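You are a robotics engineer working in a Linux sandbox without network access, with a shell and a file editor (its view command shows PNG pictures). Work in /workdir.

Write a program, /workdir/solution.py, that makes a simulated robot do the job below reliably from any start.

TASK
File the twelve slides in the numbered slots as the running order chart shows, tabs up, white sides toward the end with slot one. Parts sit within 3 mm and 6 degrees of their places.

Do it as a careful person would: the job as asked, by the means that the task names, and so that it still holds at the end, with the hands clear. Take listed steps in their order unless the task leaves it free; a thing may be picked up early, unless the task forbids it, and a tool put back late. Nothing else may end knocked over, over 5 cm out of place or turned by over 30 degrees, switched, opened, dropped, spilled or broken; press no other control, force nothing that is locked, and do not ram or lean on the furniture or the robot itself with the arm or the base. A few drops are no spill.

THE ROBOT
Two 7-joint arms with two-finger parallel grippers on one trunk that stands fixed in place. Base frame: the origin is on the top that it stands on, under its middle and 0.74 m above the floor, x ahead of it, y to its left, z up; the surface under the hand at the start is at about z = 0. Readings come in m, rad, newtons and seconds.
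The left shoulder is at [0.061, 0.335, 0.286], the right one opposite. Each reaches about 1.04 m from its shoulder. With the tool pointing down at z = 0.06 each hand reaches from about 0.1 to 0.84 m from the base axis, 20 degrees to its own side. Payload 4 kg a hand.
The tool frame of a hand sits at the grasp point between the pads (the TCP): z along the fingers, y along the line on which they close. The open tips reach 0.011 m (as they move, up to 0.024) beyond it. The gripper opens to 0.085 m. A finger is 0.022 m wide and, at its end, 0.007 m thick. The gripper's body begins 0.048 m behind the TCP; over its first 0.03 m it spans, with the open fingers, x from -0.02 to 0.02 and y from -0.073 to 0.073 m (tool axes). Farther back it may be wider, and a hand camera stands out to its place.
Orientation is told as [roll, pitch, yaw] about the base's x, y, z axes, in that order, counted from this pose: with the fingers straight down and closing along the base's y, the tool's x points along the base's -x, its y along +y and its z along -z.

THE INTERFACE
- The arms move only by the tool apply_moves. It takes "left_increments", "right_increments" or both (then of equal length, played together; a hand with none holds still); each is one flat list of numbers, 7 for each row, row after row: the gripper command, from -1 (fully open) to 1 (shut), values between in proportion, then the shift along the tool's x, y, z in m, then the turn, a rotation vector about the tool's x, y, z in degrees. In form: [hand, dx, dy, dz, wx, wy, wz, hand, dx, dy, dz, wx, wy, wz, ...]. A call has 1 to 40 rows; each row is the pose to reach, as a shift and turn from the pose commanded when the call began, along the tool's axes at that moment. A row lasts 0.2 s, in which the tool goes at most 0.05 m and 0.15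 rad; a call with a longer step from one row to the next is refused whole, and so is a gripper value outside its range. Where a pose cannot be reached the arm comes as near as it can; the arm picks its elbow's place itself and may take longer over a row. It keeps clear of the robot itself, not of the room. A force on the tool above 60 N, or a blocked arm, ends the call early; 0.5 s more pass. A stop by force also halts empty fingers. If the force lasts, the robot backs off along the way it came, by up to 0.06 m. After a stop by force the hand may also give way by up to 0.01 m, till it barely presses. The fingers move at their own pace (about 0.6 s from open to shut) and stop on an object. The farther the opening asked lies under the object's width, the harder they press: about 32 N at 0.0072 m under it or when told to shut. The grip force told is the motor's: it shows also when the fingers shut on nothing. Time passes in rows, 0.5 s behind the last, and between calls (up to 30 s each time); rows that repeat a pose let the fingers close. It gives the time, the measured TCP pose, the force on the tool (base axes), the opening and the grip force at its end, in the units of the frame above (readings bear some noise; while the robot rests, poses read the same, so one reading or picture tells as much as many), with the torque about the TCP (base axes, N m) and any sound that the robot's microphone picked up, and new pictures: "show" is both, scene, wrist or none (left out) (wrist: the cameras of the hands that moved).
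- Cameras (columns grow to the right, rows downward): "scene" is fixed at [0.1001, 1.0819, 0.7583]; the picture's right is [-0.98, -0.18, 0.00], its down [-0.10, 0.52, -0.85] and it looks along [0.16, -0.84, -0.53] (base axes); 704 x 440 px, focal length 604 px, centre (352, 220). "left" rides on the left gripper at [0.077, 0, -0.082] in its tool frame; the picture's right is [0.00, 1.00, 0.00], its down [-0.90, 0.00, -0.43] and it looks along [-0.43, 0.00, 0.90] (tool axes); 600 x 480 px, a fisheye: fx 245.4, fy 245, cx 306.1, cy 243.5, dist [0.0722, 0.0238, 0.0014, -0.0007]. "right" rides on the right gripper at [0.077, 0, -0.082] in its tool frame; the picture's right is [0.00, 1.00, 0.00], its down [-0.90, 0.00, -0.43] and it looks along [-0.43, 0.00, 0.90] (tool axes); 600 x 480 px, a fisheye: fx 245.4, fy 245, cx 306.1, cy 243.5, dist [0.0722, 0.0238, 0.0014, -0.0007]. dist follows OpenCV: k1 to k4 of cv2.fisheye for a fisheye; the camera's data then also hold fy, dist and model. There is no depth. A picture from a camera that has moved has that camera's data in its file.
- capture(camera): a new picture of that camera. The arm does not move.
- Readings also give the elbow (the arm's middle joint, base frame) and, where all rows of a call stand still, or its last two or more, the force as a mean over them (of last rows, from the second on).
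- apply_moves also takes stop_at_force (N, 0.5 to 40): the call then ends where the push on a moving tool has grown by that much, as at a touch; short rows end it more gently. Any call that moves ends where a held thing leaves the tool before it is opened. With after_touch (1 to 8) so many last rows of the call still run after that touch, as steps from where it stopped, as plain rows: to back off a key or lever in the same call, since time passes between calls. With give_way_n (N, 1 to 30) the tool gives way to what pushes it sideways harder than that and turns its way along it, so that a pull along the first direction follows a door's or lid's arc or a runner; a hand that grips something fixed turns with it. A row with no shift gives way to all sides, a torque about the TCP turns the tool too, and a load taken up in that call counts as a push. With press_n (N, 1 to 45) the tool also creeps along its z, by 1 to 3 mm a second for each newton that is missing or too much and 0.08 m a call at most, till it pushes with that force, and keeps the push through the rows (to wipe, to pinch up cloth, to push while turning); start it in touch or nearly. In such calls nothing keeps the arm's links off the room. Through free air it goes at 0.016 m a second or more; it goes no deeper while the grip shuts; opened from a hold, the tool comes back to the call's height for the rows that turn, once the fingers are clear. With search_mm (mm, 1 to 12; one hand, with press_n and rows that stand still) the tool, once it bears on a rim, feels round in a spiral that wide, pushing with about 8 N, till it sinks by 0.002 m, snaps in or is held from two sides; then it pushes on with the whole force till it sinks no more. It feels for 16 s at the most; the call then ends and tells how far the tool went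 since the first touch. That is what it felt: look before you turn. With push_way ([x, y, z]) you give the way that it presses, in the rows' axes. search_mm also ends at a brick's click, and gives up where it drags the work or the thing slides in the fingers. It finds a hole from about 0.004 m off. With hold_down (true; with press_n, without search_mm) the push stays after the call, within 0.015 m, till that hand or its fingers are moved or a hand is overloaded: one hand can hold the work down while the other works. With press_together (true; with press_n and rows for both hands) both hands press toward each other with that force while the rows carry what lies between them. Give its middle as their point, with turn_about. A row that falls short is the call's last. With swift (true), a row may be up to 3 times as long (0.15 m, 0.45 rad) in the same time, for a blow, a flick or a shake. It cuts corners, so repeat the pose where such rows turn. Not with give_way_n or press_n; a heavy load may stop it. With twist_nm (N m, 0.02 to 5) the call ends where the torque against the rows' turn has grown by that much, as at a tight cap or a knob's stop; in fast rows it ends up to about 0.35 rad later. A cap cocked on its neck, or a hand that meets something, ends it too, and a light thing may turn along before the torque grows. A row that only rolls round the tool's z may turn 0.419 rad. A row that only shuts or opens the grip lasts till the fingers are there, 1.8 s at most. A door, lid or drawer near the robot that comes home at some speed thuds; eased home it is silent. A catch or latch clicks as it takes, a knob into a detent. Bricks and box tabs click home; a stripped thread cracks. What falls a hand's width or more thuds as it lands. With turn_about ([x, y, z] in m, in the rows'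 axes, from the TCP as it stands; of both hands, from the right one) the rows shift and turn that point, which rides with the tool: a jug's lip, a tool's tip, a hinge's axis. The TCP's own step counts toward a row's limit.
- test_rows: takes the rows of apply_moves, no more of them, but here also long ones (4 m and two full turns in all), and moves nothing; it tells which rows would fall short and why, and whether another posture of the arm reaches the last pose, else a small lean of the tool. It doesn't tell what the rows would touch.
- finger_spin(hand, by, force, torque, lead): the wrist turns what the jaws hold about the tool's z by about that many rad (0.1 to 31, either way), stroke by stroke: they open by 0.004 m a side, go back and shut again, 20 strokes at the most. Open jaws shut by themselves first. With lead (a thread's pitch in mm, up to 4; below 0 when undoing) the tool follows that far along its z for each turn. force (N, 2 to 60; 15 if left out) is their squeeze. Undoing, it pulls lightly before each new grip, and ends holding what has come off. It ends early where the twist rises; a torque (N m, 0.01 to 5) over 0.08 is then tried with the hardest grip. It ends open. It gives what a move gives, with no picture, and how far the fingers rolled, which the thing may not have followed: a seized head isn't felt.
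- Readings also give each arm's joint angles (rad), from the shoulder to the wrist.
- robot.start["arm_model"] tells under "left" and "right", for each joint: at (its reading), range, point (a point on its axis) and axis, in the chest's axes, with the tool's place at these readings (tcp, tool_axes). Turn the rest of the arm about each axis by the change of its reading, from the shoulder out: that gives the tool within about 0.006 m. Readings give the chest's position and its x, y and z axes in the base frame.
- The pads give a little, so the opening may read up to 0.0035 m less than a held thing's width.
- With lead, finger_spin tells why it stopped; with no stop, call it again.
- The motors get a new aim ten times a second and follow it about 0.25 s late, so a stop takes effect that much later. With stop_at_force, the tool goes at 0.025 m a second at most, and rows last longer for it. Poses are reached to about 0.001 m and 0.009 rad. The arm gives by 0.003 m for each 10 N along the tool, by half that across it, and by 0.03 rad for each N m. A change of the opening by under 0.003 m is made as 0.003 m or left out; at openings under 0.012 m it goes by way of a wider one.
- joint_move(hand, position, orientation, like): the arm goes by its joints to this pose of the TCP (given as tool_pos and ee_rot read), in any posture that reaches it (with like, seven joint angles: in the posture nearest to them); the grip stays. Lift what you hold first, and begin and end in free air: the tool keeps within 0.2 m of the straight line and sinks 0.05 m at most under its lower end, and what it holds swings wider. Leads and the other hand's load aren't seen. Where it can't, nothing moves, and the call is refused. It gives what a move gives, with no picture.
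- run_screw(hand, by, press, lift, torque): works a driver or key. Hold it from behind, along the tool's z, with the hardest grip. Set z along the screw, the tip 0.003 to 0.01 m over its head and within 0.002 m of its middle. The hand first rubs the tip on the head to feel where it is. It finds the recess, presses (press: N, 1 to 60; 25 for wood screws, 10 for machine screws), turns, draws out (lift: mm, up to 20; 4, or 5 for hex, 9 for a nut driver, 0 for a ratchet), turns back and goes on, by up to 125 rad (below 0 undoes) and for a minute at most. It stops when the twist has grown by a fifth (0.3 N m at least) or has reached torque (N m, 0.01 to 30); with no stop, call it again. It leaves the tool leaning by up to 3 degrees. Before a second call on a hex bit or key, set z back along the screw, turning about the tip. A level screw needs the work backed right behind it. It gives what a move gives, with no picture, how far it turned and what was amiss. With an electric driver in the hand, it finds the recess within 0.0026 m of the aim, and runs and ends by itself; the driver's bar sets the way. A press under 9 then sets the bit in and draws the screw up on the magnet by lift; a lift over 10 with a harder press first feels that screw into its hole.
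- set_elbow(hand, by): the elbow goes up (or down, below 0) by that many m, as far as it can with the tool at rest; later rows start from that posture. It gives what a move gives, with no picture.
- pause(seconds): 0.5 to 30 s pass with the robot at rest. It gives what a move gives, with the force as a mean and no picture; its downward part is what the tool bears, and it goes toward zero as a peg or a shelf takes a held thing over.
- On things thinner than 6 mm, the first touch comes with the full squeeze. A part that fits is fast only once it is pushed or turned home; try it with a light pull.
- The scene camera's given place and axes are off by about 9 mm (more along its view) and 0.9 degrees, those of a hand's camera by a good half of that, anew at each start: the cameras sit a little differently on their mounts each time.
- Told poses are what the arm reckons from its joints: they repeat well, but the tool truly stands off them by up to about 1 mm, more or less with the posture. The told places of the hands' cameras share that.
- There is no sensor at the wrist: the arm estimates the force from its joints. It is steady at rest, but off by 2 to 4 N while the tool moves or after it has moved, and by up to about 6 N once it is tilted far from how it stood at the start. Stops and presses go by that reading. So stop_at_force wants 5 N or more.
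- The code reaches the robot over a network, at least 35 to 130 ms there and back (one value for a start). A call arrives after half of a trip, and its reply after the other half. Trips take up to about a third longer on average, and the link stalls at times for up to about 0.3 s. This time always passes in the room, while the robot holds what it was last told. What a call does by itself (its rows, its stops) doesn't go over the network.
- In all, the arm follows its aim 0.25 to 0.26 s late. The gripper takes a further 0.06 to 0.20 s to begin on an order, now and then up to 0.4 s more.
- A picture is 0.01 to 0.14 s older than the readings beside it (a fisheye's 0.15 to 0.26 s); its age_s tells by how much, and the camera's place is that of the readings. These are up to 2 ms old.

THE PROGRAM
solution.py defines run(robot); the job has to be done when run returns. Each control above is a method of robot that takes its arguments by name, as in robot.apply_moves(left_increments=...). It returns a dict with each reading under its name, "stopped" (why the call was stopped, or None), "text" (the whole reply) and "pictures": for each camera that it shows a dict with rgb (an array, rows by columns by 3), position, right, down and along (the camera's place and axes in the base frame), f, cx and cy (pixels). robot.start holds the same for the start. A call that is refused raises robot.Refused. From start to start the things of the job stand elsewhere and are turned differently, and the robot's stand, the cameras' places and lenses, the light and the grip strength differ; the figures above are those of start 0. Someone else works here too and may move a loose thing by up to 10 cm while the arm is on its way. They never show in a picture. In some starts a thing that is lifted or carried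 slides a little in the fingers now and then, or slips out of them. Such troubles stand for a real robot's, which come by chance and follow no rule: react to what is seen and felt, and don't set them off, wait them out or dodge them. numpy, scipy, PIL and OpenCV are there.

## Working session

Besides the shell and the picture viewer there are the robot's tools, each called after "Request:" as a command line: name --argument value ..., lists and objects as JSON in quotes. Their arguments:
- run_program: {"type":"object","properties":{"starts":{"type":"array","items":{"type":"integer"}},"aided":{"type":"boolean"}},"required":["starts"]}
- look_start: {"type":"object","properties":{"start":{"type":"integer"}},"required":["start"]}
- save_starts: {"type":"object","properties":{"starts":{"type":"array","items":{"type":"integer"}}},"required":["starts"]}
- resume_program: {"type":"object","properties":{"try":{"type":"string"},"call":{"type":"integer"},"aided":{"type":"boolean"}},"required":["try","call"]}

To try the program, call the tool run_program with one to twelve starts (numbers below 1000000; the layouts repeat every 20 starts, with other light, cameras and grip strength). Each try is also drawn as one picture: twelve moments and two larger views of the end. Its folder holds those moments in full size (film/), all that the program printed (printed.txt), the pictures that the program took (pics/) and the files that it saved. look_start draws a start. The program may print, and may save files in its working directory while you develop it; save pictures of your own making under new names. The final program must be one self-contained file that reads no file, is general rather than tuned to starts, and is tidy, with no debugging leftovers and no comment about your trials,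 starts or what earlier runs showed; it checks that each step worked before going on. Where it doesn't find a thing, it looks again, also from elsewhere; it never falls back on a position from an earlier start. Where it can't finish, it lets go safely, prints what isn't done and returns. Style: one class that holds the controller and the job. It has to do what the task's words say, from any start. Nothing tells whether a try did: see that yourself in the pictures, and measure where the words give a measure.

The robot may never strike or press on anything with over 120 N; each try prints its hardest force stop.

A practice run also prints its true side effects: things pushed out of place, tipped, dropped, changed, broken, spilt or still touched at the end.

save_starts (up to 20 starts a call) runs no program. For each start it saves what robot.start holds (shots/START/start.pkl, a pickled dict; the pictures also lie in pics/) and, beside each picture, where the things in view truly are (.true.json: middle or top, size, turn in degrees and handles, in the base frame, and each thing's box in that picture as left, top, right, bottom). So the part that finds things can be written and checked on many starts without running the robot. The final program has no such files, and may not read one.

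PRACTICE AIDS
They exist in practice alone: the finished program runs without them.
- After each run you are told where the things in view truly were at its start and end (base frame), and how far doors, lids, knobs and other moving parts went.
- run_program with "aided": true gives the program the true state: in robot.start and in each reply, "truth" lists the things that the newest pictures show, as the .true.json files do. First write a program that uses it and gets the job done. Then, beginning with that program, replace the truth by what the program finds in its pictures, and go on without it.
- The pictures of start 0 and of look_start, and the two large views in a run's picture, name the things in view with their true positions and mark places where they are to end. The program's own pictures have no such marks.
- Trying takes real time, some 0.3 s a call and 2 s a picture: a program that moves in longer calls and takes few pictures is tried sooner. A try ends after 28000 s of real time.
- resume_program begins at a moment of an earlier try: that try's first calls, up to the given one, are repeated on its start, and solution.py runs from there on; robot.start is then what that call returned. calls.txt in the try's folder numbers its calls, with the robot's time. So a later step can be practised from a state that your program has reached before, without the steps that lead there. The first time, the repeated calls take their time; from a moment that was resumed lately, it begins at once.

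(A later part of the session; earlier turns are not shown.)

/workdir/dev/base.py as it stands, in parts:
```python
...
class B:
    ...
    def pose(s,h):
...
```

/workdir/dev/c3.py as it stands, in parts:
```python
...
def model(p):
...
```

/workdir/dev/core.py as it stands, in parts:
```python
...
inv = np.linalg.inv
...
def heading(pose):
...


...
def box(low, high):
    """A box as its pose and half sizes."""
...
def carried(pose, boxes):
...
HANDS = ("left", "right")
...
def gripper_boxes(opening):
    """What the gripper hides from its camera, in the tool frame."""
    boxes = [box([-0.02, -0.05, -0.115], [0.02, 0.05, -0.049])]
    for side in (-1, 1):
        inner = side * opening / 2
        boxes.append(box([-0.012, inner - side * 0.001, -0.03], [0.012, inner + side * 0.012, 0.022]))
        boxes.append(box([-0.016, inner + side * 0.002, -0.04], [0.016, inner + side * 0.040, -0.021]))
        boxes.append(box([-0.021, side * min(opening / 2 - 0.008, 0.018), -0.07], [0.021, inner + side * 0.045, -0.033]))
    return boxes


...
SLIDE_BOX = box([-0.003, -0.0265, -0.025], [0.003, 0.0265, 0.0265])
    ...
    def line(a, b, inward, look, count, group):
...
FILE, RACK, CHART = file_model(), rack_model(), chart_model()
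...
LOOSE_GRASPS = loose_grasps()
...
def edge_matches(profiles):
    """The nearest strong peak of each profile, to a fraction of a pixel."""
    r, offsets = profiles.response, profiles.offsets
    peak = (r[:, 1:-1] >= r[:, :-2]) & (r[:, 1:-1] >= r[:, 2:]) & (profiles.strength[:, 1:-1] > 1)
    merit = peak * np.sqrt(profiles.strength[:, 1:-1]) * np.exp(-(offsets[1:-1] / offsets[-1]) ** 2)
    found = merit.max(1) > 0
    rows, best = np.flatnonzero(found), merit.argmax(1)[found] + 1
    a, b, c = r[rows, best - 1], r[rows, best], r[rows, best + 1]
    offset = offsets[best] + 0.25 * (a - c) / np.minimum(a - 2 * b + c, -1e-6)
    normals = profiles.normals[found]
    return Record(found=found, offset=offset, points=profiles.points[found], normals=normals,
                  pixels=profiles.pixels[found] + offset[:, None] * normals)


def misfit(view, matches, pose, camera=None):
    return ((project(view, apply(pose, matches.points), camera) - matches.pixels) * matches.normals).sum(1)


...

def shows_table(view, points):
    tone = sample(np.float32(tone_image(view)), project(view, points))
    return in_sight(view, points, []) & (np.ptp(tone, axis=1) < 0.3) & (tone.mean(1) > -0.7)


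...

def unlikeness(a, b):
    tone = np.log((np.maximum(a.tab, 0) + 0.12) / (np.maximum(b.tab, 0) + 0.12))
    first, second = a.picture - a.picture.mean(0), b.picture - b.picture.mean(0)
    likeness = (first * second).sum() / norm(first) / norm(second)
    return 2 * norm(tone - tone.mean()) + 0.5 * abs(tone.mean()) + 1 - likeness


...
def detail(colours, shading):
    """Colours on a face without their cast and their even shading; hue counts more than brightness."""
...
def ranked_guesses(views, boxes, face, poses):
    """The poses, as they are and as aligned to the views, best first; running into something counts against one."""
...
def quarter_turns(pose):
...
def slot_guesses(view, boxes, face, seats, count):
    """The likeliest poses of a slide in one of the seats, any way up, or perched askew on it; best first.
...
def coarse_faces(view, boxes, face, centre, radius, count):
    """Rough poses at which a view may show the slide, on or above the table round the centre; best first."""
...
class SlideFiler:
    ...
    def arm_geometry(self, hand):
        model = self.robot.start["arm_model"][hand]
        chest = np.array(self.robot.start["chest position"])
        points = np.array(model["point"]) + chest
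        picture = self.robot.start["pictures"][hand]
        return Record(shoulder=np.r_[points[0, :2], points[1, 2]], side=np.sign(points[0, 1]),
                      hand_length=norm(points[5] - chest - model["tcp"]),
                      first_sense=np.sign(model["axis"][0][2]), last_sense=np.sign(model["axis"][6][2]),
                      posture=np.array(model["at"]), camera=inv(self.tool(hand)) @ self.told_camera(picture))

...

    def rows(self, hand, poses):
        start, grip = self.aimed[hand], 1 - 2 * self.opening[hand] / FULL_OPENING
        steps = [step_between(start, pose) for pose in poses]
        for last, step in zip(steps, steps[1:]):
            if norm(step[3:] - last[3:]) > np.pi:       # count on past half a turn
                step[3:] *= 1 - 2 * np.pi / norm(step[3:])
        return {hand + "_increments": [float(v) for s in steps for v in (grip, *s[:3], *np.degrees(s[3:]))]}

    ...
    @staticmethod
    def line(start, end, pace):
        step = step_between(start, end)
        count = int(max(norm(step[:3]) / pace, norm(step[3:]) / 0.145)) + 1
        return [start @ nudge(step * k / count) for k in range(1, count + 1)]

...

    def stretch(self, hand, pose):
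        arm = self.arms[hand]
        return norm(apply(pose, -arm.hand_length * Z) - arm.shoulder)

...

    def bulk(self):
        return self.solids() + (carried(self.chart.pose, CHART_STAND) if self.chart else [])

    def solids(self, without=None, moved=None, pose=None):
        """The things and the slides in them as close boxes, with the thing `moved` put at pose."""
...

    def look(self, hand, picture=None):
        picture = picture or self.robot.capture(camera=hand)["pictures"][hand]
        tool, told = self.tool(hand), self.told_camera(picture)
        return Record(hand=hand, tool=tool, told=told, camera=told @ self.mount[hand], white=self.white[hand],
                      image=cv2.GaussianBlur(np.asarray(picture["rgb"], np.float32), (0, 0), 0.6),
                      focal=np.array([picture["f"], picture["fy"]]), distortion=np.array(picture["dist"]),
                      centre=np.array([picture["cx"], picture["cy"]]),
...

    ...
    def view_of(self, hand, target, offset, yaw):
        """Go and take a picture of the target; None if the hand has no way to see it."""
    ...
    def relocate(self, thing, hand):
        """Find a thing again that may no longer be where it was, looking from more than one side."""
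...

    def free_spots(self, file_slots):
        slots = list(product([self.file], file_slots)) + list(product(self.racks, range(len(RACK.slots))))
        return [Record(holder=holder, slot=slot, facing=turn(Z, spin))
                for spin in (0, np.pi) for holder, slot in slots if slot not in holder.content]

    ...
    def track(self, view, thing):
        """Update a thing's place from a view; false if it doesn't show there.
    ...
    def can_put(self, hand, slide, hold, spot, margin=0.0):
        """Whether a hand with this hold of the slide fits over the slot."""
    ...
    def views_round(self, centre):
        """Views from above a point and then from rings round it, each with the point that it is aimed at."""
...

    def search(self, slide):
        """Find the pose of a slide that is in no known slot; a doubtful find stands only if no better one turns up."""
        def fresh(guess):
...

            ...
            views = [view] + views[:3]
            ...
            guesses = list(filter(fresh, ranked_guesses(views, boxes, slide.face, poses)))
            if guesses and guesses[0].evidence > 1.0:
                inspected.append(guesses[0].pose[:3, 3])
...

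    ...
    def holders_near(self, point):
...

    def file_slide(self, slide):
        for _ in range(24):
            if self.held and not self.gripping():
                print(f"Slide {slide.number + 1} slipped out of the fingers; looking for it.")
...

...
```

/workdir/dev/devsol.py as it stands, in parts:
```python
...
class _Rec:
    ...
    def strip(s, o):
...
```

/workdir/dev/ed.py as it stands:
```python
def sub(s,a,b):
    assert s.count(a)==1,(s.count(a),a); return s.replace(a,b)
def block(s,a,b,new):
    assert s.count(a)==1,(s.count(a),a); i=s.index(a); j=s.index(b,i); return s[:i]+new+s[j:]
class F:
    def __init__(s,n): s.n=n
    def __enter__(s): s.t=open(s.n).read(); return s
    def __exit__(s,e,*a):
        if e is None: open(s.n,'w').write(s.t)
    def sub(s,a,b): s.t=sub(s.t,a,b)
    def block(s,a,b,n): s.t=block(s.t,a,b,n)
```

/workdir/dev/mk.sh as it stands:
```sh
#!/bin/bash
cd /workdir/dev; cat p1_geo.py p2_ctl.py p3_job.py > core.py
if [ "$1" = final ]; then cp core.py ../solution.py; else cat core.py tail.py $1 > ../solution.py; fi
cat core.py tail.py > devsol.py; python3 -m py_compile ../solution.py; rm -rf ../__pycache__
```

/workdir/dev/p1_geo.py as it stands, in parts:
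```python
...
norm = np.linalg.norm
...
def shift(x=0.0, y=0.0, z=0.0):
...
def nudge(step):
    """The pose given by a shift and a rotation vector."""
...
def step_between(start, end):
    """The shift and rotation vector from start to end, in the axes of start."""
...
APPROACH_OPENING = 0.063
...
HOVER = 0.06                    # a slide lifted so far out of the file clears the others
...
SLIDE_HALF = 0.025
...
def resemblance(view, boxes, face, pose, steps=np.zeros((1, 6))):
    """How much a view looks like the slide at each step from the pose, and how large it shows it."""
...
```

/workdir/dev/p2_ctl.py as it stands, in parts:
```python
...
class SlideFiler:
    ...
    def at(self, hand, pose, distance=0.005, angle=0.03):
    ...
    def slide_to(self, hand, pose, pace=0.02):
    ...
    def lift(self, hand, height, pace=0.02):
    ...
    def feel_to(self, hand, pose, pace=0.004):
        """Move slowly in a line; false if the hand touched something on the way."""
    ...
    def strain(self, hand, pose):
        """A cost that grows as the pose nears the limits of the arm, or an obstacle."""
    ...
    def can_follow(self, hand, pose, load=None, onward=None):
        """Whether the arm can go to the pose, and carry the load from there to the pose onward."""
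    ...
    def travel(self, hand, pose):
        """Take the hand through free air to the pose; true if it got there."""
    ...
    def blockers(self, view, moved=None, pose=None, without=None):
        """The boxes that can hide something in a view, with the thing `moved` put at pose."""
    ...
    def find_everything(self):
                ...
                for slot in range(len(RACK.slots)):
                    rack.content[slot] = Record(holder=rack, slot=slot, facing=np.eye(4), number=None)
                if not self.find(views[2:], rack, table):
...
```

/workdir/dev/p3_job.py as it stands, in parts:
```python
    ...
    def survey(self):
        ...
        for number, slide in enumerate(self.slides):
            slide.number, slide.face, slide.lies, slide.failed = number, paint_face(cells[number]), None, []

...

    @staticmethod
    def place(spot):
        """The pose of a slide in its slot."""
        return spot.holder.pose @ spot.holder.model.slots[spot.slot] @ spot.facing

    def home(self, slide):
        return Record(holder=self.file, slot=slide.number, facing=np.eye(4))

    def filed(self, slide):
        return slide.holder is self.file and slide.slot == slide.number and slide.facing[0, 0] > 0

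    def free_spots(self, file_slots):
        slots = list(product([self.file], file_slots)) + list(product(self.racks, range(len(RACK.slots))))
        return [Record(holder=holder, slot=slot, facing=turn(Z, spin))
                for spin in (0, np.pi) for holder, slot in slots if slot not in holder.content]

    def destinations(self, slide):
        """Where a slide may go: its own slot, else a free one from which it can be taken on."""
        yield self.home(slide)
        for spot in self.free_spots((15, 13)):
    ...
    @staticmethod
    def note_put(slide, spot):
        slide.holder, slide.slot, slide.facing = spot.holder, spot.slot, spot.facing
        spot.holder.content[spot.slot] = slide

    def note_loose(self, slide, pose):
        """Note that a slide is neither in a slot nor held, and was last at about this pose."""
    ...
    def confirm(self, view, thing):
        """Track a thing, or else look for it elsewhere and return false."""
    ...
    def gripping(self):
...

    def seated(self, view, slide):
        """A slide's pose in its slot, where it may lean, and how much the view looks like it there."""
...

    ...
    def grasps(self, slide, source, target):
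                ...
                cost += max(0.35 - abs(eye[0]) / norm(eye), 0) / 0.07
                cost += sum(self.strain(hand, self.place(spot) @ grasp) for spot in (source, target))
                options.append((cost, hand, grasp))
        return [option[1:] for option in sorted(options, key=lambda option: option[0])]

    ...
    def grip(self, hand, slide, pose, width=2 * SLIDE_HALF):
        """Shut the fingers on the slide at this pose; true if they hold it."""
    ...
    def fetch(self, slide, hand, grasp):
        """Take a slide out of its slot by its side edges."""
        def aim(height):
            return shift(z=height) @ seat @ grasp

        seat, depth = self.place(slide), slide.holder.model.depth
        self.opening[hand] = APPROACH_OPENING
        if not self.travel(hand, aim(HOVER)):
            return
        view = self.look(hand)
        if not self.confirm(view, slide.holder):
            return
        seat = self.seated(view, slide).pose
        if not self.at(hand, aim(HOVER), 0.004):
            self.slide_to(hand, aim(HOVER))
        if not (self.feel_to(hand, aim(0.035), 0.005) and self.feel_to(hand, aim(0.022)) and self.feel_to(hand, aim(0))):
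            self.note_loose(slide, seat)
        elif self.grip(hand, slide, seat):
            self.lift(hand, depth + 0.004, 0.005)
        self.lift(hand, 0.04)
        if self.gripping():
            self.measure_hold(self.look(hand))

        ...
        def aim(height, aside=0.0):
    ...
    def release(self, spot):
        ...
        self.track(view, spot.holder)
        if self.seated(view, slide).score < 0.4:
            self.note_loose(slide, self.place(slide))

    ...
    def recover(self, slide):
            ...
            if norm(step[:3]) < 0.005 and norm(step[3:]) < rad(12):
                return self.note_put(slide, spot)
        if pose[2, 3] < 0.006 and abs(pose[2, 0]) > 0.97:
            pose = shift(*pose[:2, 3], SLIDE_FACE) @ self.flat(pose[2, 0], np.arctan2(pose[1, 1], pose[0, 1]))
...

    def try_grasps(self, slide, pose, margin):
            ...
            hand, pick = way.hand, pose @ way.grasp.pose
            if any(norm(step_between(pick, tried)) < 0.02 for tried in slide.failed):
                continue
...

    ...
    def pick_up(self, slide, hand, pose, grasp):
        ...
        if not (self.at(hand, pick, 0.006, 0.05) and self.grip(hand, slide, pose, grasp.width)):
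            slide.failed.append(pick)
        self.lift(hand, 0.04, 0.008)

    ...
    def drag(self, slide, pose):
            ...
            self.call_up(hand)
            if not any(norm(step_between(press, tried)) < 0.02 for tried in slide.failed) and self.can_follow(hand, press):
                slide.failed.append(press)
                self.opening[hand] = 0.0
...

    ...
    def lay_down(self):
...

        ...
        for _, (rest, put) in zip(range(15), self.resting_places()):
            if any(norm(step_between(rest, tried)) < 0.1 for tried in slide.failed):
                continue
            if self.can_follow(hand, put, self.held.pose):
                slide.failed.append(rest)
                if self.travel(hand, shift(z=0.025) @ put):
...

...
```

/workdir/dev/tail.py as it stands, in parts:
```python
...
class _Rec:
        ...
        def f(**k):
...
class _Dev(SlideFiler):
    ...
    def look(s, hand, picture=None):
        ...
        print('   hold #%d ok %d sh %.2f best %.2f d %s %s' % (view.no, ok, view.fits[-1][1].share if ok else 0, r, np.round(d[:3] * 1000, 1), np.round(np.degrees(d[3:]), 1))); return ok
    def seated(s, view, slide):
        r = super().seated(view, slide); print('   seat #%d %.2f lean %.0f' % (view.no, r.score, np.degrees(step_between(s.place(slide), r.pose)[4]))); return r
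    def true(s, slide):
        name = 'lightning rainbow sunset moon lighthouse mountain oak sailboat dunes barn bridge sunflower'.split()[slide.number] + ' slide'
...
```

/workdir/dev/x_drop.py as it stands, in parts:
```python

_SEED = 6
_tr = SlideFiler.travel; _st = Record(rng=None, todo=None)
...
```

```bash
cd /workdir/dev; mkdir -p old/v27; cp p1_geo.py p2_ctl.py p3_job.py tail.py old/v27/; cat > e_.py <<'P'
from ed import F
with F('p2_ctl.py') as f:
    f.sub("Record(holder=rack, slot=slot, facing=np.eye(4), number=None)", "Record(holder=rack, slot=slot, facing=np.eye(4), lean=0.0, number=None)")
with F('p3_job.py') as f:
    f.sub("slide.number, slide.face, slide.lies, slide.failed = number", "slide.number, slide.face, slide.lies, slide.attempts = number")
    f.sub('''    def note_put(slide, spot):
        slide.holder, slide.slot, slide.facing = spot.holder, spot.slot, spot.facing
''', '''    def tried(slide, pose, within=0.02):
        """How many of the noted attempts with a slide were at about this pose."""
        return sum(norm(step_between(pose, earlier)) < within for earlier in slide.attempts)

    @staticmethod
    def note_put(slide, spot, lean=0.0):
        slide.holder, slide.slot, slide.facing, slide.lean = spot.holder, spot.slot, spot.facing, lean
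''')
    f.block('''    def seated(self, view, slide):''', '''    @staticmethod
    def release_height''', '''    @staticmethod
    def leaning(slide, lean, aside=0.0):
        """The step from a slide's place to its pose when it leans in its slot."""
        return np.array([(SLIDE_HALF - slide.holder.model.depth / 2) * lean, aside, 0, 0, lean, 0])

    def seat(self, slide):
        return self.place(slide) @ nudge(self.leaning(slide, slide.lean))

    def measure_seat(self, view, slide):
        """How much a view looks like the slide in its slot; a good likeness also updates its lean."""
        leans = np.arange(-9, 10) / 9 * slide.holder.model.play
        steps = np.array([self.leaning(slide, lean, aside) for lean in leans for aside in (-0.001, 0, 0.001)])
        scores, _ = resemblance(view, self.blockers(view, without=slide), slide.face, self.place(slide), steps)
        best = np.argmax(scores + 0.1 * (steps[:, 4] == 0))
        if scores[best] > 0.55:
            slide.lean = steps[best, 4]
        return scores.max()

''')
    f.sub('''                cost += sum(self.strain(hand, self.place(spot) @ grasp) for spot in (source, target))
''', '''                cost += sum(self.strain(hand, self.place(spot) @ grasp) for spot in (source, target))
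                cost += 3 * self.tried(slide, self.place(source) @ grasp)
''')
    f.block('''        def aim(height):
            return shift(z=height) @ seat @ grasp
''', '''        self.lift(hand, 0.04)
        if self.gripping():''', '''        def aim(height):
            return shift(z=height) @ self.seat(slide) @ grasp

        depth, self.opening[hand] = slide.holder.model.depth, APPROACH_OPENING
        slide.attempts.append(self.place(slide) @ grasp)
        if not self.travel(hand, aim(HOVER)):
            return
        view = self.look(hand)
        if not self.confirm(view, slide.holder):
            return
        self.measure_seat(view, slide)
        if not self.at(hand, aim(HOVER), 0.004):
            self.slide_to(hand, aim(HOVER))
        if not (self.feel_to(hand, aim(0.035), 0.005) and self.feel_to(hand, aim(0.022))
                and self.feel_to(hand, aim(0))):
            self.note_loose(slide, self.seat(slide))
        elif self.grip(hand, slide, self.seat(slide)):
            self.lift(hand, depth + 0.004, 0.005)
''')
    f.sub("if self.seated(view, slide).score < 0.4:", "if self.measure_seat(view, slide) < 0.4:")
    f.sub("                return self.note_put(slide, spot)\n", "                return self.note_put(slide, spot, np.clip(step[4], -spot.holder.model.play, spot.holder.model.play))\n")
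    f.sub("if any(norm(step_between(pick, tried)) < 0.02 for tried in slide.failed):", "if self.tried(slide, pick):")
    f.sub("slide.failed.append(pick)", "slide.attempts.append(pick)")
    f.sub("if not any(norm(step_between(press, tried)) < 0.02 for tried in slide.failed) and self.can_follow(hand, press):", "if not self.tried(slide, press) and self.can_follow(hand, press):")
    f.sub("slide.failed.append(press)", "slide.attempts.append(press)")
    f.sub('''            if any(norm(step_between(rest, tried)) < 0.1 for tried in slide.failed):
                continue
            if self.can_follow(hand, put, self.held.pose):
                slide.failed.append(rest)''', '''            if not self.tried(slide, rest, 0.1) and self.can_follow(hand, put, self.held.pose):
                slide.attempts.append(rest)''')
with F('tail.py') as f:
    f.block("    def seated(s, view, slide):", "    def true(s, slide):", '''    def measure_seat(s, view, slide):
        r = super().measure_seat(view, slide); print('   seat #%d %.2f lean %.0f' % (view.no, r, np.degrees(slide.lean))); return r
''')
P
python3 e_.py; grep -n "failed\|seated" p?_*.py tail.py rs.py x_*.py | cut -c1-150; cat rs.py
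```

```text
# rs.py RUN call : snapshot the state at the recover that began last before this call; writes x_res.py
import sys,io,pickle,base64,zlib,contextlib,importlib.util,os,numpy as np
from replay import *
d,call=sys.argv[1],int(sys.argv[2]); c=f'cache/rs_{d}_{call}.pkl'
if not os.path.exists(c):
    sp=importlib.util.spec_from_file_location('m',f'/workdir/runs/{d}/solution.py'); S=importlib.util.module_from_spec(sp); sys.dont_write_bytecode=True; sp.loader.exec_module(S)
    r=Replay(d); old=S._Dev.recover; got=[]
    if hasattr(S,'_st'): pass
    def rec(s,slide):
        if len(r.log)-1<=call:
            st={k:v for k,v in vars(s).items() if k not in('robot','views')}; st['reading']={k:v for k,v in s.reading.items() if k!='pictures'}
            got[:]=[(len(r.log)-1,slide.number,pickle.dumps(st))]
        else: raise Diverged('done')
        nxt=[i for i in range(len(r.log),len(r.all)) if i>call]
        return old(s,slide)
    S._Dev.recover=rec
    with contextlib.redirect_stdout(io.StringIO()):
        try: S._Dev(r).run()
        except (Diverged,Exception) as e: print(repr(e),file=sys.stderr)
    pickle.dump(got[0],open(c,'wb'))
n,k,blob=pickle.load(open(c,'rb'))
open('x_res.py','w').write(f'''
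import base64, zlib
def run(robot):
    r = _Rec(robot); j = _Dev.__new__(_Dev); vars(j).update(_pk.loads(zlib.decompress(base64.b64decode({base64.b64encode(zlib.compress(blob))!r})))); j.robot = r
    for t in j.things: t.model = dict(file=FILE, rack=RACK, chart=CHART)[t.model.name]
    try: j.file_slide(j.slides[{k}]); print('FILED')
    except Exception: print(_tb.format_exc()[-900:])
    finally: _pk.dump(r.log, open('log.pkl', 'wb')); print(' ' * 2500)
''')
print('resume',d,'call',n,'slide',k+1)
```

```bash
cd /workdir/dev; export OMP_NUM_THREADS=1 OPENBLAS_NUM_THREADS=1; cat > e_.py <<'P'
from ed import F
with F('p3_job.py') as f:
    f.sub("0.1 * (steps[:, 4] == 0))", "0.1 * (abs(steps[:, 4] - slide.lean) < 0.009))")
    f.sub("                return self.note_put(slide, spot, np.clip(step[4], -spot.holder.model.play, spot.holder.model.play))\n", "                return self.note_put(slide, spot, step[4])\n")
with F('rs.py') as f:
    f.sub("    for t in j.things: t.model", "    for k in j.slides: vars(k).setdefault('attempts', getattr(k, 'failed', [])); vars(k).setdefault('lean', 0.0)\n    for t in j.things: t.model")
P
python3 e_.py; timeout 560 python3 rs.py 027_start9 545; ./mk.sh x_res.py
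```

```text
resume 027_start9 call 541 slide 9Diverged('570: apply_moves vs test_rows')
```

Request:
resume_program --try "027_start9" --call 541 --aided true

```text
start 9: the program ran to its end; ended at 1185 s after 40 calls; force stops 0; side effects: none; picture: runs/028_start9/film.png
truly, at the start (base frame, m): slide file middle [0.224, -0.23, 0.019], turned 137.0 degrees; lightning slide middle [0.395, -0.152, 0.031], turned -94.0 degrees; rainbow slide middle [0.291, 0.228, 0.031], turned -66.0 degrees; sunset slide middle [0.459, -0.156, 0.055], turned -94.0 degrees; moon slide middle [0.317, 0.329, 0.055], turned -66.0 degrees; lighthouse slide middle [0.225, 0.378, 0.031], turned -66.0 degrees; mountain slide middle [0.464, -0.074, 0.055], turned -94.0 degrees; oak slide middle [0.35, 0.254, 0.055], turned -66.0 degrees; sailboat slide middle [0.454, -0.238, 0.055], turned -94.0 degrees; dunes slide middle [0.258, 0.303, 0.031], turned -66.0 degrees; barn slide middle [0.4, -0.07, 0.031], turned -94.0 degrees; bridge slide middle [0.283, 0.404, 0.055], turned -66.0 degrees; sunflower slide middle [0.39, -0.234, 0.031], turned -94.0 degrees; running order chart middle [0.653, 0.012, 0.133], turned -81.0 degrees; viewing rack middle [0.427, -0.154, 0.02], turned -94.0 degrees; viewing rack middle [0.287, 0.316, 0.02], turned -66.0 degrees
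truly, at the end (base frame, m): slide file middle [0.224, -0.23, 0.019], turned 137.0 degrees; lightning slide middle [0.266, -0.284, 0.031], turned 47.0 degrees; rainbow slide middle [0.259, -0.278, 0.031], turned 47.0 degrees; sunset slide middle [0.252, -0.272, 0.031], turned 47.0 degrees; moon slide middle [0.245, -0.265, 0.031], turned 47.0 degrees; lighthouse slide middle [0.239, -0.259, 0.031], turned 47.0 degrees; mountain slide middle [0.232, -0.254, 0.031], turned 47.0 degrees; oak slide middle [0.226, -0.247, 0.031], turned 47.0 degrees; sailboat slide middle [0.22, -0.241, 0.031], turned 47.0 degrees; dunes slide middle [0.213, -0.235, 0.031], turned 47.0 degrees; barn slide middle [0.4, -0.07, 0.031], turned -94.0 degrees; bridge slide middle [0.283, 0.404, 0.055], turned -66.0 degrees; sunflower slide middle [0.39, -0.234, 0.031], turned -94.0 degrees; viewing rack middle [0.427, -0.154, 0.02], turned -94.0 degrees
```

```bash
cd /workdir/dev; ./mk.sh final; python3 - <<'P'
import re,ast
s=open('core.py').read()
for i,l in enumerate(s.split('\n'),1):
    if len(l)>120: print(i,len(l),l.strip()[:150])
t=ast.parse(s)
names=[n.name for n in ast.walk(t) if isinstance(n,ast.FunctionDef)]+[x.id for n in t.body if isinstance(n,ast.Assign) for tt in n.targets for x in ast.walk(tt) if isinstance(x,ast.Name)]
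print([n for n in names if len(re.findall(r'\b'+n+r'\b',s))<2])
# unused record fields and locals
kw={k.arg for n in ast.walk(t) if isinstance(n,ast.Call) and getattr(n.func,'id','')=='Record' for k in n.keywords}
at={n.attr for n in ast.walk(t) if isinstance(n,ast.Attribute) and isinstance(n.ctx,ast.Load)}
print('fields',kw-at)
for f in ast.walk(t):
    if isinstance(f,ast.FunctionDef):
        st={x.id for x in ast.walk(f) if isinstance(x,ast.Name) and isinstance(x.ctx,ast.Store)}|{a.arg for a in f.args.args}
        ld={x.id for x in ast.walk(f) if isinstance(x,ast.Name) and isinstance(x.ctx,ast.Load)}
        u=st-ld-{'_','self'}
        if u: print(f.name,u)
print([f.name for f in ast.walk(t) if isinstance(f,ast.FunctionDef) and not ast.get_docstring(f)])
P
wc -l core.py
```

```text
162 121 boxes.append(box([-0.021, side * min(opening / 2 - 0.008, 0.018), -0.07], [0.021, inner + side * 0.045, -0.033]))
356 121 """The grasps for a fallen slide, by its edges, corners or faces; the upright ones can take it straight to a slot."""
780 121 solver = np.linalg.pinv(detail(np.array(model + [t[:, None] * slope for t in terms.T for slope in slopes]), shading))
995 121 count = int(16 * max(norm(steps[:, :3], axis=1).max() / 0.042, norm(steps[:, 3:], axis=1).max() / 0.135)) + 1
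1191 129 (180 - 85 * side, [-0.10, -0.03 * side, 0.18]), (180 - 100 * side, [0.03, -0.03 * side, 0.15])):
1242 123 view = self.view_of(hand, self.place(slide)[:3, 3], rack.pose[:3, :3] @ offset, heading(rack.pose) + np.pi)
1532 124 for radius, spins in ((0.06, [0]), (0.16, [135, -135, 45, -45]), (0.3, range(-160, 180, 45)), (0.13, [90, 0, -90])):
1582 124 best, second, third, *_ = ranked_guesses(views, self.solids(), slide.face, poses[:12] + quarter_turns(poses[0])[1:])
1592 130 ways = [Record(hand=hand, grasp=grasp, spots=[spot for spot in spots if self.can_put(hand, slide, inv(grasp.pose), spot)])
['__init__']
fields {'offset', 'posture'}
coarse_poses {'score'}
['shift', 'turn', 'apply', 'wrap', 'heading', 'on_table', 'grid', 'carried', 'edge_table', 'ring', 'file_model', 'rack_model', 'chart_model', 'in_sight', 'misfit', 'table_colour', 'shows_table', 'cell_appearance', 'unlikeness', 'shows_white', 'quarter_turns', 'run', 'line', 'worst', 'scores', '__init__', 'arm_geometry', 'tool', 'rows', 'line', 'at', 'slide_to', 'lift', 'set_fingers', 'from_polar', 'stretch', 'bulk', 'told_camera', 'look', 'find_chart', 'home', 'filed', 'free_spots', 'note_put', 'gripping', 'seat', 'held_fits', 'holders_near', 'file_slide', 'run', 'unpack', 'residuals', 'sights_of', 'merit', 'fits', 'aim', 'aim', 'sighted', 'fresh', 'free']
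1778 core.py
```

```bash
cd /workdir/dev; cat > e_.py <<'P'
from ed import F
with F('p1_geo.py') as f:
    f.sub('''        inner = side * opening / 2
''', '''        inner, knuckle = side * opening / 2, side * min(opening / 2 - 0.008, 0.018)
''')
    f.sub("box([-0.021, side * min(opening / 2 - 0.008, 0.018), -0.07]", "box([-0.021, knuckle, -0.07]")
    f.sub('"""The grasps for a fallen slide, by its edges, corners or faces; the upright ones can take it straight to a slot."""',
          '"""The grasps for a fallen slide, by its edges, corners or faces; upright ones can take it straight to a slot."""')
    f.sub('''    solver = np.linalg.pinv(detail(np.array(model + [t[:, None] * slope for t in terms.T for slope in slopes]), shading))
''', '''    model += [term[:, None] * slope for term in terms.T for slope in slopes]
    solver = np.linalg.pinv(detail(np.array(model), shading))
''')
    f.sub("Record(found=found, offset=offset, points=", "Record(found=found, points=")
    f.sub('''def unlikeness(a, b):
''', '''def unlikeness(a, b):
    """How far two appearances differ, in the colour of the tab and in the picture."""
''')
    f.sub('''def misfit(view, matches, pose, camera=None):
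''', '''def misfit(view, matches, pose, camera=None):
    """By how many pixels the model's edge points miss the edges that they were matched to."""
''')
    f.sub('''def shows_table(view, points):
''', '''def shows_table(view, points):
    """At which of the points a view shows the bare table."""
''')
with F('p2_ctl.py') as f:
    f.sub('''                      posture=np.array(model["at"]), camera=inv''', '''                      camera=inv''')
    f.sub('''            count = int(16 * max(norm(steps[:, :3], axis=1).max() / 0.042, norm(steps[:, 3:], axis=1).max() / 0.135)) + 1
''', '''            count = int(16 * (norm(steps.reshape(-1, 2, 3), axis=2) / [0.042, 0.135]).max()) + 1
''')
    f.sub('''                                 (180 - 85 * side, [-0.10, -0.03 * side, 0.18]), (180 - 100 * side, [0.03, -0.03 * side, 0.15])):
''', '''                                 (180 - 85 * side, [-0.10, -0.03 * side, 0.18]),
                                 (180 - 100 * side, [0.03, -0.03 * side, 0.15])):
''')
    f.sub('''    def rows(self, hand, poses):
''', '''    def rows(self, hand, poses):
        """The poses as the argument of a move, with the fingers at their wanted opening."""
''')
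    f.sub('''    def line(start, end, pace):
''', '''    def line(start, end, pace):
        """Poses from start to end, at most `pace` apart."""
''')
    f.sub('''    def stretch(self, hand, pose):
''', '''    def stretch(self, hand, pose):
        """The distance from the shoulder to the wrist."""
''')
    f.sub('''    def bulk(self):
''', '''    def bulk(self):
        """The solids, and the room behind the chart that its stand takes."""
''')
    f.sub('''    def look(self, hand, picture=None):
''', '''    def look(self, hand, picture=None):
        """A view: a hand camera's picture, with its calibrated place and lens."""
''')
with F('p3_job.py') as f:
    f.sub('''                view = self.view_of(hand, self.place(slide)[:3, 3], rack.pose[:3, :3] @ offset, heading(rack.pose) + np.pi)
''', '''                view = self.view_of(hand, self.place(slide)[:3, 3], rack.pose[:3, :3] @ offset,
                                    heading(rack.pose) + np.pi)
''')
    f.sub('''        for radius, spins in ((0.06, [0]), (0.16, [135, -135, 45, -45]), (0.3, range(-160, 180, 45)), (0.13, [90, 0, -90])):
''', '''        rings = (0.06, [0]), (0.16, [135, -135, 45, -45]), (0.3, range(-160, 180, 45)), (0.13, [90, 0, -90])
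        for radius, spins in rings:
''')
    f.block('''    def search(self, slide):''', '''            if guesses and guesses[0].evidence > 1.0:''', '''    def guess(self, slide, views, target):
        """The poses at which the first of the views may show a lost slide, best first."""
        others = [part for other in self.slides if other.holder for part in carried(self.place(other), [SLIDE_BOX])]
        ruled_out = self.body + carried(self.chart.pose, CHART.solids) + others
        seats = [(self.place(spot), spot.holder.model.perch) for spot in self.free_spots(range(len(FILE.slots)))]
        poses = coarse_faces(views[0], ruled_out, slide.face, target, 0.24, 10)
        poses += slot_guesses(views[0], self.solids(), slide.face, seats, 3)
        return ranked_guesses(views, self.solids(), slide.face, poses)

    def search(self, slide):
        """Find the pose of a slide that is in no known slot; a doubtful find stands only if no better one turns up."""
        def fresh(guess):
            return sum(norm(guess.pose[:3, 3] - place) < 0.015 for place in inspected) < 2

        views, finds, inspected = [], [], []
        for view, target in self.views_round(slide.lies[:3, 3] * [1, 1, 0]):
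            for holder in [] if views else self.holders_near(target):
                if not self.track(view, holder):
                    self.relocate(holder, view.hand)
            views = [view] + views[:3]
            guesses = list(filter(fresh, self.guess(slide, views, target)))
''')
    f.sub('''        best, second, third, *_ = ranked_guesses(views, self.solids(), slide.face, poses[:12] + quarter_turns(poses[0])[1:])
        return ranked_guesses(views, self.solids(), slide.face, quarter_turns(best.pose) + [second.pose, third.pose])[0]
''', '''        boxes = self.solids()
        best, second, third, *_ = ranked_guesses(views, boxes, slide.face, poses[:12] + quarter_turns(poses[0])[1:])
        return ranked_guesses(views, boxes, slide.face, quarter_turns(best.pose) + [second.pose, third.pose])[0]
''')
    f.sub('''        ways = [Record(hand=hand, grasp=grasp, spots=[spot for spot in spots if self.can_put(hand, slide, inv(grasp.pose), spot)])
                for hand, grasp in product(HANDS, LOOSE_GRASPS) if grasp.upright]
        for way in ways:
''', '''        ways = [Record(hand=hand, grasp=grasp) for hand, grasp in product(HANDS, LOOSE_GRASPS) if grasp.upright]
        for way in ways:
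            way.spots = [spot for spot in spots if self.can_put(way.hand, slide, inv(way.grasp.pose), spot)]
''')
    f.sub('''    def free_spots(self, file_slots):
''', '''    def free_spots(self, file_slots):
        """The empty ones of the file's given slots and of the racks' slots, for a slide facing either way."""
''')
    f.sub('''    def file_slide(self, slide):
''', '''    def file_slide(self, slide):
        """Take whichever step the slide's state calls for, until it is seen in its own slot."""
''')
P
python3 e_.py; ./mk.sh x_move.py; awk 'length>120{print FILENAME": "FNR}' core.py
```

```text
(no output)
```

Request:
run_program --starts '[3,10]' --aided true

```text
start 3: the program ran to its end; ended at 547 s after 372 calls; force stops 0; side effects: none; picture: runs/029_start3/film.png
truly, at the start (base frame, m): slide file middle [0.406, -0.073, 0.019], turned -89.0 degrees; lightning slide middle [0.28, -0.373, 0.031], turned -71.0 degrees; rainbow slide middle [0.364, 0.119, 0.031], turned -108.0 degrees; sunset slide middle [0.34, -0.353, 0.055], turned -71.0 degrees; moon slide middle [0.451, 0.177, 0.055], turned -108.0 degrees; lighthouse slide middle [0.416, 0.275, 0.031], turned -108.0 degrees; mountain slide middle [0.314, -0.275, 0.055], turned -71.0 degrees; oak slide middle [0.425, 0.099, 0.055], turned -108.0 degrees; sailboat slide middle [0.367, -0.43, 0.055], turned -71.0 degrees; dunes slide middle [0.39, 0.197, 0.031], turned -108.0 degrees; barn slide middle [0.254, -0.295, 0.031], turned -71.0 degrees; bridge slide middle [0.477, 0.255, 0.055], turned -108.0 degrees; sunflower slide middle [0.306, -0.451, 0.031], turned -71.0 degrees; viewing rack middle [0.31, -0.363, 0.02], turned -71.0 degrees; pen pot middle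 [0.69, -0.55, 0.049], turned -90.0 degrees; running order chart middle [0.661, -0.089, 0.133], turned -97.0 degrees
truly, at the end (base frame, m): slide file middle [0.406, -0.073, 0.019], turned -89.0 degrees; lightning slide middle [0.416, -0.005, 0.031], turned -179.0 degrees; rainbow slide middle [0.416, -0.014, 0.031], turned -179.0 degrees; sunset slide middle [0.416, -0.023, 0.031], turned -179.0 degrees; moon slide middle [0.416, -0.032, 0.031], turned -179.0 degrees; lighthouse slide middle [0.417, -0.041, 0.031], turned -179.0 degrees; mountain slide middle [0.416, -0.05, 0.031], turned -179.0 degrees; oak slide middle [0.417, -0.059, 0.031], turned -179.0 degrees; sailboat slide middle [0.417, -0.068, 0.031], turned -180.0 degrees; dunes slide middle [0.417, -0.077, 0.031], turned -179.0 degrees; barn slide middle [0.417, -0.086, 0.031], turned -179.0 degrees; bridge slide middle [0.417, -0.095, 0.031], turned -179.0 degrees; sunflower slide middle [0.418, -0.104, 0.031], turned -179.0 degrees; viewing rack middle [0.31, -0.363, 0.02], turned -71.0 degrees

start 10: the program ran to its end; ended at 692 s after 448 calls; force stops 0; side effects: none; picture: runs/029_start10/film.png
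truly, at the start (base frame, m): slide file middle [0.212, 0.001, 0.019], turned 19.0 degrees; lightning slide middle [0.282, -0.327, 0.031], turned -55.0 degrees; rainbow slide middle [0.24, 0.216, 0.031], turned -112.0 degrees; sunset slide middle [0.335, -0.29, 0.055], turned -55.0 degrees; moon slide middle [0.33, 0.267, 0.055], turned -112.0 degrees; lighthouse slide middle [0.302, 0.368, 0.031], turned -112.0 degrees; mountain slide middle [0.289, -0.223, 0.055], turned -55.0 degrees; oak slide middle [0.299, 0.192, 0.055], turned -112.0 degrees; sailboat slide middle [0.382, -0.358, 0.055], turned -55.0 degrees; dunes slide middle [0.271, 0.292, 0.031], turned -112.0 degrees; barn slide middle [0.236, -0.259, 0.031], turned -55.0 degrees; bridge slide middle [0.361, 0.343, 0.055], turned -112.0 degrees; sunflower slide middle [0.329, -0.394, 0.031], turned -55.0 degrees; running order chart middle [0.631, -0.117, 0.133], turned -80.0 degrees; viewing rack middle [0.309, -0.308, 0.02], turned -55.0 degrees; viewing rack middle [0.3, 0.28, 0.02], turned -112.0 degrees
truly, at the end (base frame, m): slide file middle [0.212, 0.001, 0.019], turned 19.0 degrees; lightning slide middle [0.144, -0.011, 0.031], turned -71.0 degrees; rainbow slide middle [0.153, -0.008, 0.031], turned -71.0 degrees; sunset slide middle [0.161, -0.005, 0.031], turned -71.0 degrees; moon slide middle [0.17, -0.002, 0.031], turned -72.0 degrees; lighthouse slide middle [0.178, 0.002, 0.031], turned -71.0 degrees; mountain slide middle [0.187, 0.004, 0.031], turned -71.0 degrees; oak slide middle [0.195, 0.008, 0.031], turned -71.0 degrees; sailboat slide middle [0.204, 0.01, 0.031], turned -71.0 degrees; dunes slide middle [0.212, 0.014, 0.031], turned -71.0 degrees; barn slide middle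 [0.221, 0.016, 0.031], turned -71.0 degrees; bridge slide middle [0.23, 0.019, 0.031], turned -71.0 degrees; sunflower slide middle [0.238, 0.022, 0.031], turned -71.0 degrees
```

```bash
cd /workdir/dev; ./ev.sh 029 | grep -v "FAKE\|RELOC.*True" | head -20; sed -i 's/^_SEED = 6/_SEED = 7/' x_drop.py; ./mk.sh x_drop.py
```

```text
== 029_start10
  The chart is not where it was; looking for it.
  [333] stop: held thing row 8
  hold #359 ok 1 sh 0.77 best 0.32 d [-0. -0.1 0.5] [0. -0.7 -0.1]
[361][366]  seat #375 0.45 lean 0
  All twelve slides are filed.
== 029_start3
  The chart is not where it was; looking for it.
  hold #81 ok 1 sh 0.33 best 0.40 d [-0.3 -0.8 -0.3] [0.2 0.4 -0. ]
  All twelve slides are filed.
```

Request:
run_program --starts '[0,5,7,14,16,19]' --aided true

```text
start 0: the program ran to its end; ended at 1293 s after 647 calls; force stops 0; side effects: none; picture: runs/030_start0/film.png
truly, at the start (base frame, m): slide file middle [0.421, 0.01, 0.019], turned -170.0 degrees; lightning slide middle [0.313, -0.216, 0.031], turned -66.0 degrees; rainbow slide middle [0.241, 0.21, 0.031], turned -79.0 degrees; sunset slide middle [0.371, -0.19, 0.055], turned -66.0 degrees; moon slide middle [0.288, 0.303, 0.055], turned -79.0 degrees; lighthouse slide middle [0.209, 0.371, 0.031], turned -79.0 degrees; mountain slide middle [0.338, -0.115, 0.055], turned -66.0 degrees; oak slide middle [0.303, 0.223, 0.055], turned -79.0 degrees; sailboat slide middle [0.405, -0.265, 0.055], turned -66.0 degrees; dunes slide middle [0.225, 0.291, 0.031], turned -79.0 degrees; barn slide middle [0.279, -0.141, 0.031], turned -66.0 degrees; bridge slide middle [0.272, 0.384, 0.055], turned -79.0 degrees; sunflower slide middle [0.346, -0.291,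 0.031], turned -66.0 degrees; viewing rack middle [0.342, -0.203, 0.02], turned -66.0 degrees; running order chart middle [0.666, 0.092, 0.133], turned -94.0 degrees; pen pot middle [0.69, -0.45, 0.049], turned -90.0 degrees
truly, at the end (base frame, m): slide file middle [0.421, 0.011, 0.019], turned -170.0 degrees; lightning slide middle [0.49, 0.012, 0.031], turned 99.0 degrees; rainbow slide middle [0.48, 0.01, 0.031], turned 100.0 degrees; sunset slide middle [0.472, 0.008, 0.031], turned 100.0 degrees; moon slide middle [0.463, 0.007, 0.031], turned 100.0 degrees; lighthouse slide middle [0.454, 0.005, 0.031], turned 100.0 degrees; mountain slide middle [0.446, 0.003, 0.031], turned 100.0 degrees; oak slide middle [0.436, 0.002, 0.031], turned 100.0 degrees; sailboat slide middle [0.428, 0.0, 0.031], turned 100.0 degrees; dunes slide middle [0.419, -0.001, 0.031], turned 100.0 degrees; barn slide middle [0.41, -0.003, 0.031], turned 100.0 degrees; bridge slide middle [0.401, -0.004, 0.031], turned 100.0 degrees; sunflower slide middle [0.392, -0.005, 0.031], turned 100.0 degrees

start 5: the program ran to its end; ended at 1054 s after 539 calls; force stops 0; side effects: none; picture: runs/030_start5/film.png
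truly, at the start (base frame, m): slide file middle [0.337, 0.117, 0.019], turned 119.0 degrees; lightning slide middle [0.187, -0.296, 0.031], turned -65.0 degrees; rainbow slide middle [0.207, 0.298, 0.031], turned -101.0 degrees; sunset slide middle [0.245, -0.269, 0.055], turned -65.0 degrees; moon slide middle [0.285, 0.366, 0.055], turned -101.0 degrees; lighthouse slide middle [0.239, 0.459, 0.031], turned -101.0 degrees; mountain slide middle [0.211, -0.194, 0.055], turned -65.0 degrees; oak slide middle [0.269, 0.286, 0.055], turned -101.0 degrees; sailboat slide middle [0.28, -0.343, 0.055], turned -65.0 degrees; dunes slide middle [0.223, 0.378, 0.031], turned -101.0 degrees; barn slide middle [0.153, -0.221, 0.031], turned -65.0 degrees; bridge slide middle [0.301, 0.446, 0.055], turned -101.0 degrees; sunflower slide middle [0.222, -0.37, 0.031], turned -65.0 degrees; running order chart middle [0.584, 0.066, 0.133], turned -78.0 degrees; pen pot middle [0.64, -0.45, 0.049], turned -90.0 degrees; viewing rack middle [0.216, -0.282, 0.02], turned -65.0 degrees
truly, at the end (base frame, m): slide file middle [0.337, 0.117, 0.019], turned 119.0 degrees; sunflower slide middle [0.124, 0.381, 0.002], turned 142.0 degrees; viewing rack middle [0.254, 0.372, 0.02], turned -101.0 degrees

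start 7: the program ran to its end; ended at 1322 s after 720 calls; force stops 0; side effects: none; picture: runs/030_start7/film.png
truly, at the start (base frame, m): slide file middle [0.291, 0.055, 0.019], turned 25.0 degrees; lightning slide middle [0.224, -0.225, 0.031], turned -65.0 degrees; rainbow slide middle [0.242, 0.233, 0.031], turned -79.0 degrees; sunset slide middle [0.282, -0.199, 0.055], turned -65.0 degrees; moon slide middle [0.29, 0.325, 0.055], turned -79.0 degrees; lighthouse slide middle [0.212, 0.394, 0.031], turned -79.0 degrees; mountain slide middle [0.248, -0.124, 0.055], turned -65.0 degrees; oak slide middle [0.305, 0.244, 0.055], turned -79.0 degrees; sailboat slide middle [0.316, -0.273, 0.055], turned -65.0 degrees; dunes slide middle [0.227, 0.313, 0.031], turned -79.0 degrees; barn slide middle [0.19, -0.151, 0.031], turned -65.0 degrees; bridge slide middle [0.275, 0.405, 0.055], turned -79.0 degrees; sunflower slide middle [0.258, -0.3, 0.031], turned -65.0 degrees; running order chart middle [0.558, 0.002, 0.133], turned -71.0 degrees; viewing rack middle [0.258, 0.319, 0.02], turned -79.0 degrees; viewing rack middle [0.253, -0.212, 0.02], turned -65.0 degrees
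truly, at the end (base frame, m): slide file middle [0.291, 0.055, 0.019], turned 25.0 degrees; lightning slide middle [0.225, 0.037, 0.031], turned -65.0 degrees; rainbow slide middle [0.233, 0.041, 0.031], turned -65.0 degrees; sunset slide middle [0.241, 0.044, 0.031], turned -65.0 degrees; moon slide middle [0.249, 0.048, 0.031], turned -65.0 degrees; lighthouse slide middle [0.258, 0.052, 0.031], turned -66.0 degrees; mountain slide middle [0.265, 0.056, 0.031], turned -65.0 degrees; oak slide middle [0.274, 0.059, 0.031], turned -65.0 degrees; sailboat slide middle [0.282, 0.063, 0.031], turned -65.0 degrees; dunes slide middle [0.29, 0.067, 0.031], turned -65.0 degrees; barn slide middle [0.298, 0.071, 0.031], turned -65.0 degrees; bridge slide middle [0.307, 0.075, 0.031], turned -65.0 degrees; sunflower slide middle [0.315, 0.078, 0.031], turned -66.0 degrees; viewing rack middle [0.259, 0.319, 0.02], turned -79.0 degrees

start 14: the program ran to its end; ended at 1251 s after 631 calls; force stops 0; side effects: none; picture: runs/030_start14/film.png
truly, at the start (base frame, m): slide file middle [0.179, -0.009, 0.019], turned -75.0 degrees; lightning slide middle [0.307, -0.043, 0.031], turned -81.0 degrees; rainbow slide middle [0.276, 0.317, 0.031], turned -62.0 degrees; sunset slide middle [0.37, -0.033, 0.055], turned -81.0 degrees; moon slide middle [0.293, 0.419, 0.055], turned -62.0 degrees; lighthouse slide middle [0.198, 0.461, 0.031], turned -62.0 degrees; mountain slide middle [0.357, 0.048, 0.055], turned -81.0 degrees; oak slide middle [0.332, 0.347, 0.055], turned -62.0 degrees; sailboat slide middle [0.383, -0.114, 0.055], turned -81.0 degrees; dunes slide middle [0.237, 0.389, 0.031], turned -62.0 degrees; barn slide middle [0.294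, 0.038, 0.031], turned -81.0 degrees; bridge slide middle [0.254, 0.492, 0.055], turned -62.0 degrees; sunflower slide middle [0.32, -0.124, 0.031], turned -81.0 degrees; viewing rack middle [0.339, -0.038, 0.02], turned -81.0 degrees; running order chart middle [0.617, 0.117, 0.133], turned -87.0 degrees; viewing rack middle [0.265, 0.404, 0.02], turned -62.0 degrees
truly, at the end (base frame, m): slide file middle [0.178, -0.009, 0.019], turned -75.0 degrees; lightning slide middle [0.173, 0.059, 0.031], turned -165.0 degrees; rainbow slide middle [0.174, 0.051, 0.031], turned -165.0 degrees; sunset slide middle [0.176, 0.042, 0.031], turned -165.0 degrees; moon slide middle [0.179, 0.033, 0.031], turned -165.0 degrees; lighthouse slide middle [0.182, 0.024, 0.031], turned -165.0 degrees; mountain slide middle [0.183, 0.016, 0.031], turned -165.0 degrees; oak slide middle [0.186, 0.007, 0.031], turned -165.0 degrees; sailboat slide middle [0.188, -0.001, 0.031], turned -165.0 degrees; dunes slide middle [0.19, -0.01, 0.031], turned -165.0 degrees; barn slide middle [0.193, -0.019, 0.031], turned -165.0 degrees; bridge slide middle [0.195, -0.028, 0.031], turned -165.0 degrees; sunflower slide middle [0.197, -0.036, 0.031], turned -165.0 degrees; viewing rack middle [0.265, 0.404, 0.02], turned -62.0 degrees

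start 16: the program ran to its end; ended at 970 s after 472 calls; force stops 0; side effects: none; picture: runs/030_start16/film.png
truly, at the start (base frame, m): slide file middle [0.292, -0.009, 0.019], turned -1.0 degrees; lightning slide middle [0.397, -0.192, 0.031], turned -88.0 degrees; rainbow slide middle [0.401, 0.126, 0.031], turned -97.0 degrees; sunset slide middle [0.461, -0.19, 0.055], turned -88.0 degrees; moon slide middle [0.475, 0.2, 0.055], turned -97.0 degrees; lighthouse slide middle [0.421, 0.289, 0.031], turned -97.0 degrees; mountain slide middle [0.458, -0.108, 0.055], turned -88.0 degrees; oak slide middle [0.465, 0.118, 0.055], turned -97.0 degrees; sailboat slide middle [0.464, -0.272, 0.055], turned -88.0 degrees; dunes slide middle [0.411, 0.208, 0.031], turned -97.0 degrees; barn slide middle [0.394, -0.11, 0.031], turned -88.0 degrees; bridge slide middle [0.485, 0.281, 0.055], turned -97.0 degrees; sunflower slide middle [0.4, -0.274, 0.031], turned -88.0 degrees; viewing rack middle [0.429, -0.191, 0.02], turned -88.0 degrees; pen pot middle [0.64, -0.45, 0.049], turned -90.0 degrees; viewing rack middle [0.443, 0.204, 0.02], turned -97.0 degrees
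truly, at the end (base frame, m): slide file middle [0.292, -0.009, 0.019], turned -1.0 degrees; lightning slide middle [0.225, 0.004, 0.031], turned -91.0 degrees; rainbow slide middle [0.234, 0.003, 0.031], turned -91.0 degrees; sunset slide middle [0.243, 0.003, 0.031], turned -91.0 degrees; moon slide middle [0.252, 0.002, 0.031], turned -91.0 degrees; lighthouse slide middle [0.26, 0.002, 0.031], turned -91.0 degrees; mountain slide middle [0.269, 0.002, 0.031], turned -91.0 degrees; oak slide middle [0.278, 0.002, 0.031], turned -91.0 degrees; sailboat slide middle [0.287, 0.002, 0.031], turned -91.0 degrees; dunes slide middle [0.297, 0.002, 0.031], turned -92.0 degrees; barn slide middle [0.305, 0.001, 0.031], turned -91.0 degrees; bridge slide middle [0.315, 0.001, 0.031], turned -91.0 degrees; sunflower slide middle [0.324, 0.001, 0.031], turned -91.0 degrees

start 19: the program ran to its end; ended at 1547 s after 740 calls; force stops 0; side effects: none; picture: runs/030_start19/film.png
truly, at the start (base frame, m): slide file middle [0.273, 0.044, 0.019], turned 75.0 degrees; lightning slide middle [0.181, -0.215, 0.031], turned -67.0 degrees; rainbow slide middle [0.198, 0.196, 0.031], turned -78.0 degrees; sunset slide middle [0.24, -0.19, 0.055], turned -67.0 degrees; moon slide middle [0.243, 0.289, 0.055], turned -78.0 degrees; lighthouse slide middle [0.164, 0.357, 0.031], turned -78.0 degrees; mountain slide middle [0.208, -0.114, 0.055], turned -67.0 degrees; oak slide middle [0.26, 0.209, 0.055], turned -78.0 degrees; sailboat slide middle [0.272, -0.265, 0.055], turned -67.0 degrees; dunes slide middle [0.181, 0.276, 0.031], turned -78.0 degrees; barn slide middle [0.149, -0.139, 0.031], turned -67.0 degrees; bridge slide middle [0.227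, 0.37, 0.055], turned -78.0 degrees; sunflower slide middle [0.213, -0.29, 0.031], turned -67.0 degrees; running order chart middle [0.591, 0.133, 0.133], turned -93.0 degrees; pen pot middle [0.64, -0.45, 0.049], turned -90.0 degrees; viewing rack middle [0.211, -0.202, 0.02], turned -67.0 degrees
truly, at the end (base frame, m): slide file middle [0.273, 0.044, 0.019], turned 75.0 degrees; lightning slide middle [0.245, -0.018, 0.031], turned -15.0 degrees; rainbow slide middle [0.247, -0.01, 0.031], turned -15.0 degrees; sunset slide middle [0.25, -0.001, 0.031], turned -15.0 degrees; moon slide middle [0.252, 0.008, 0.031], turned -15.0 degrees; lighthouse slide middle [0.255, 0.016, 0.031], turned -15.0 degrees; mountain slide middle [0.257, 0.025, 0.031], turned -15.0 degrees; oak slide middle [0.259, 0.034, 0.031], turned -15.0 degrees; sailboat slide middle [0.261, 0.042, 0.031], turned -15.0 degrees; dunes slide middle [0.264, 0.051, 0.031], turned -15.0 degrees; barn slide middle [0.266, 0.06, 0.031], turned -15.0 degrees; bridge slide middle [0.268, 0.068, 0.031], turned -15.0 degrees; sunflower slide middle [0.271, 0.077, 0.031], turned -15.0 degrees
```

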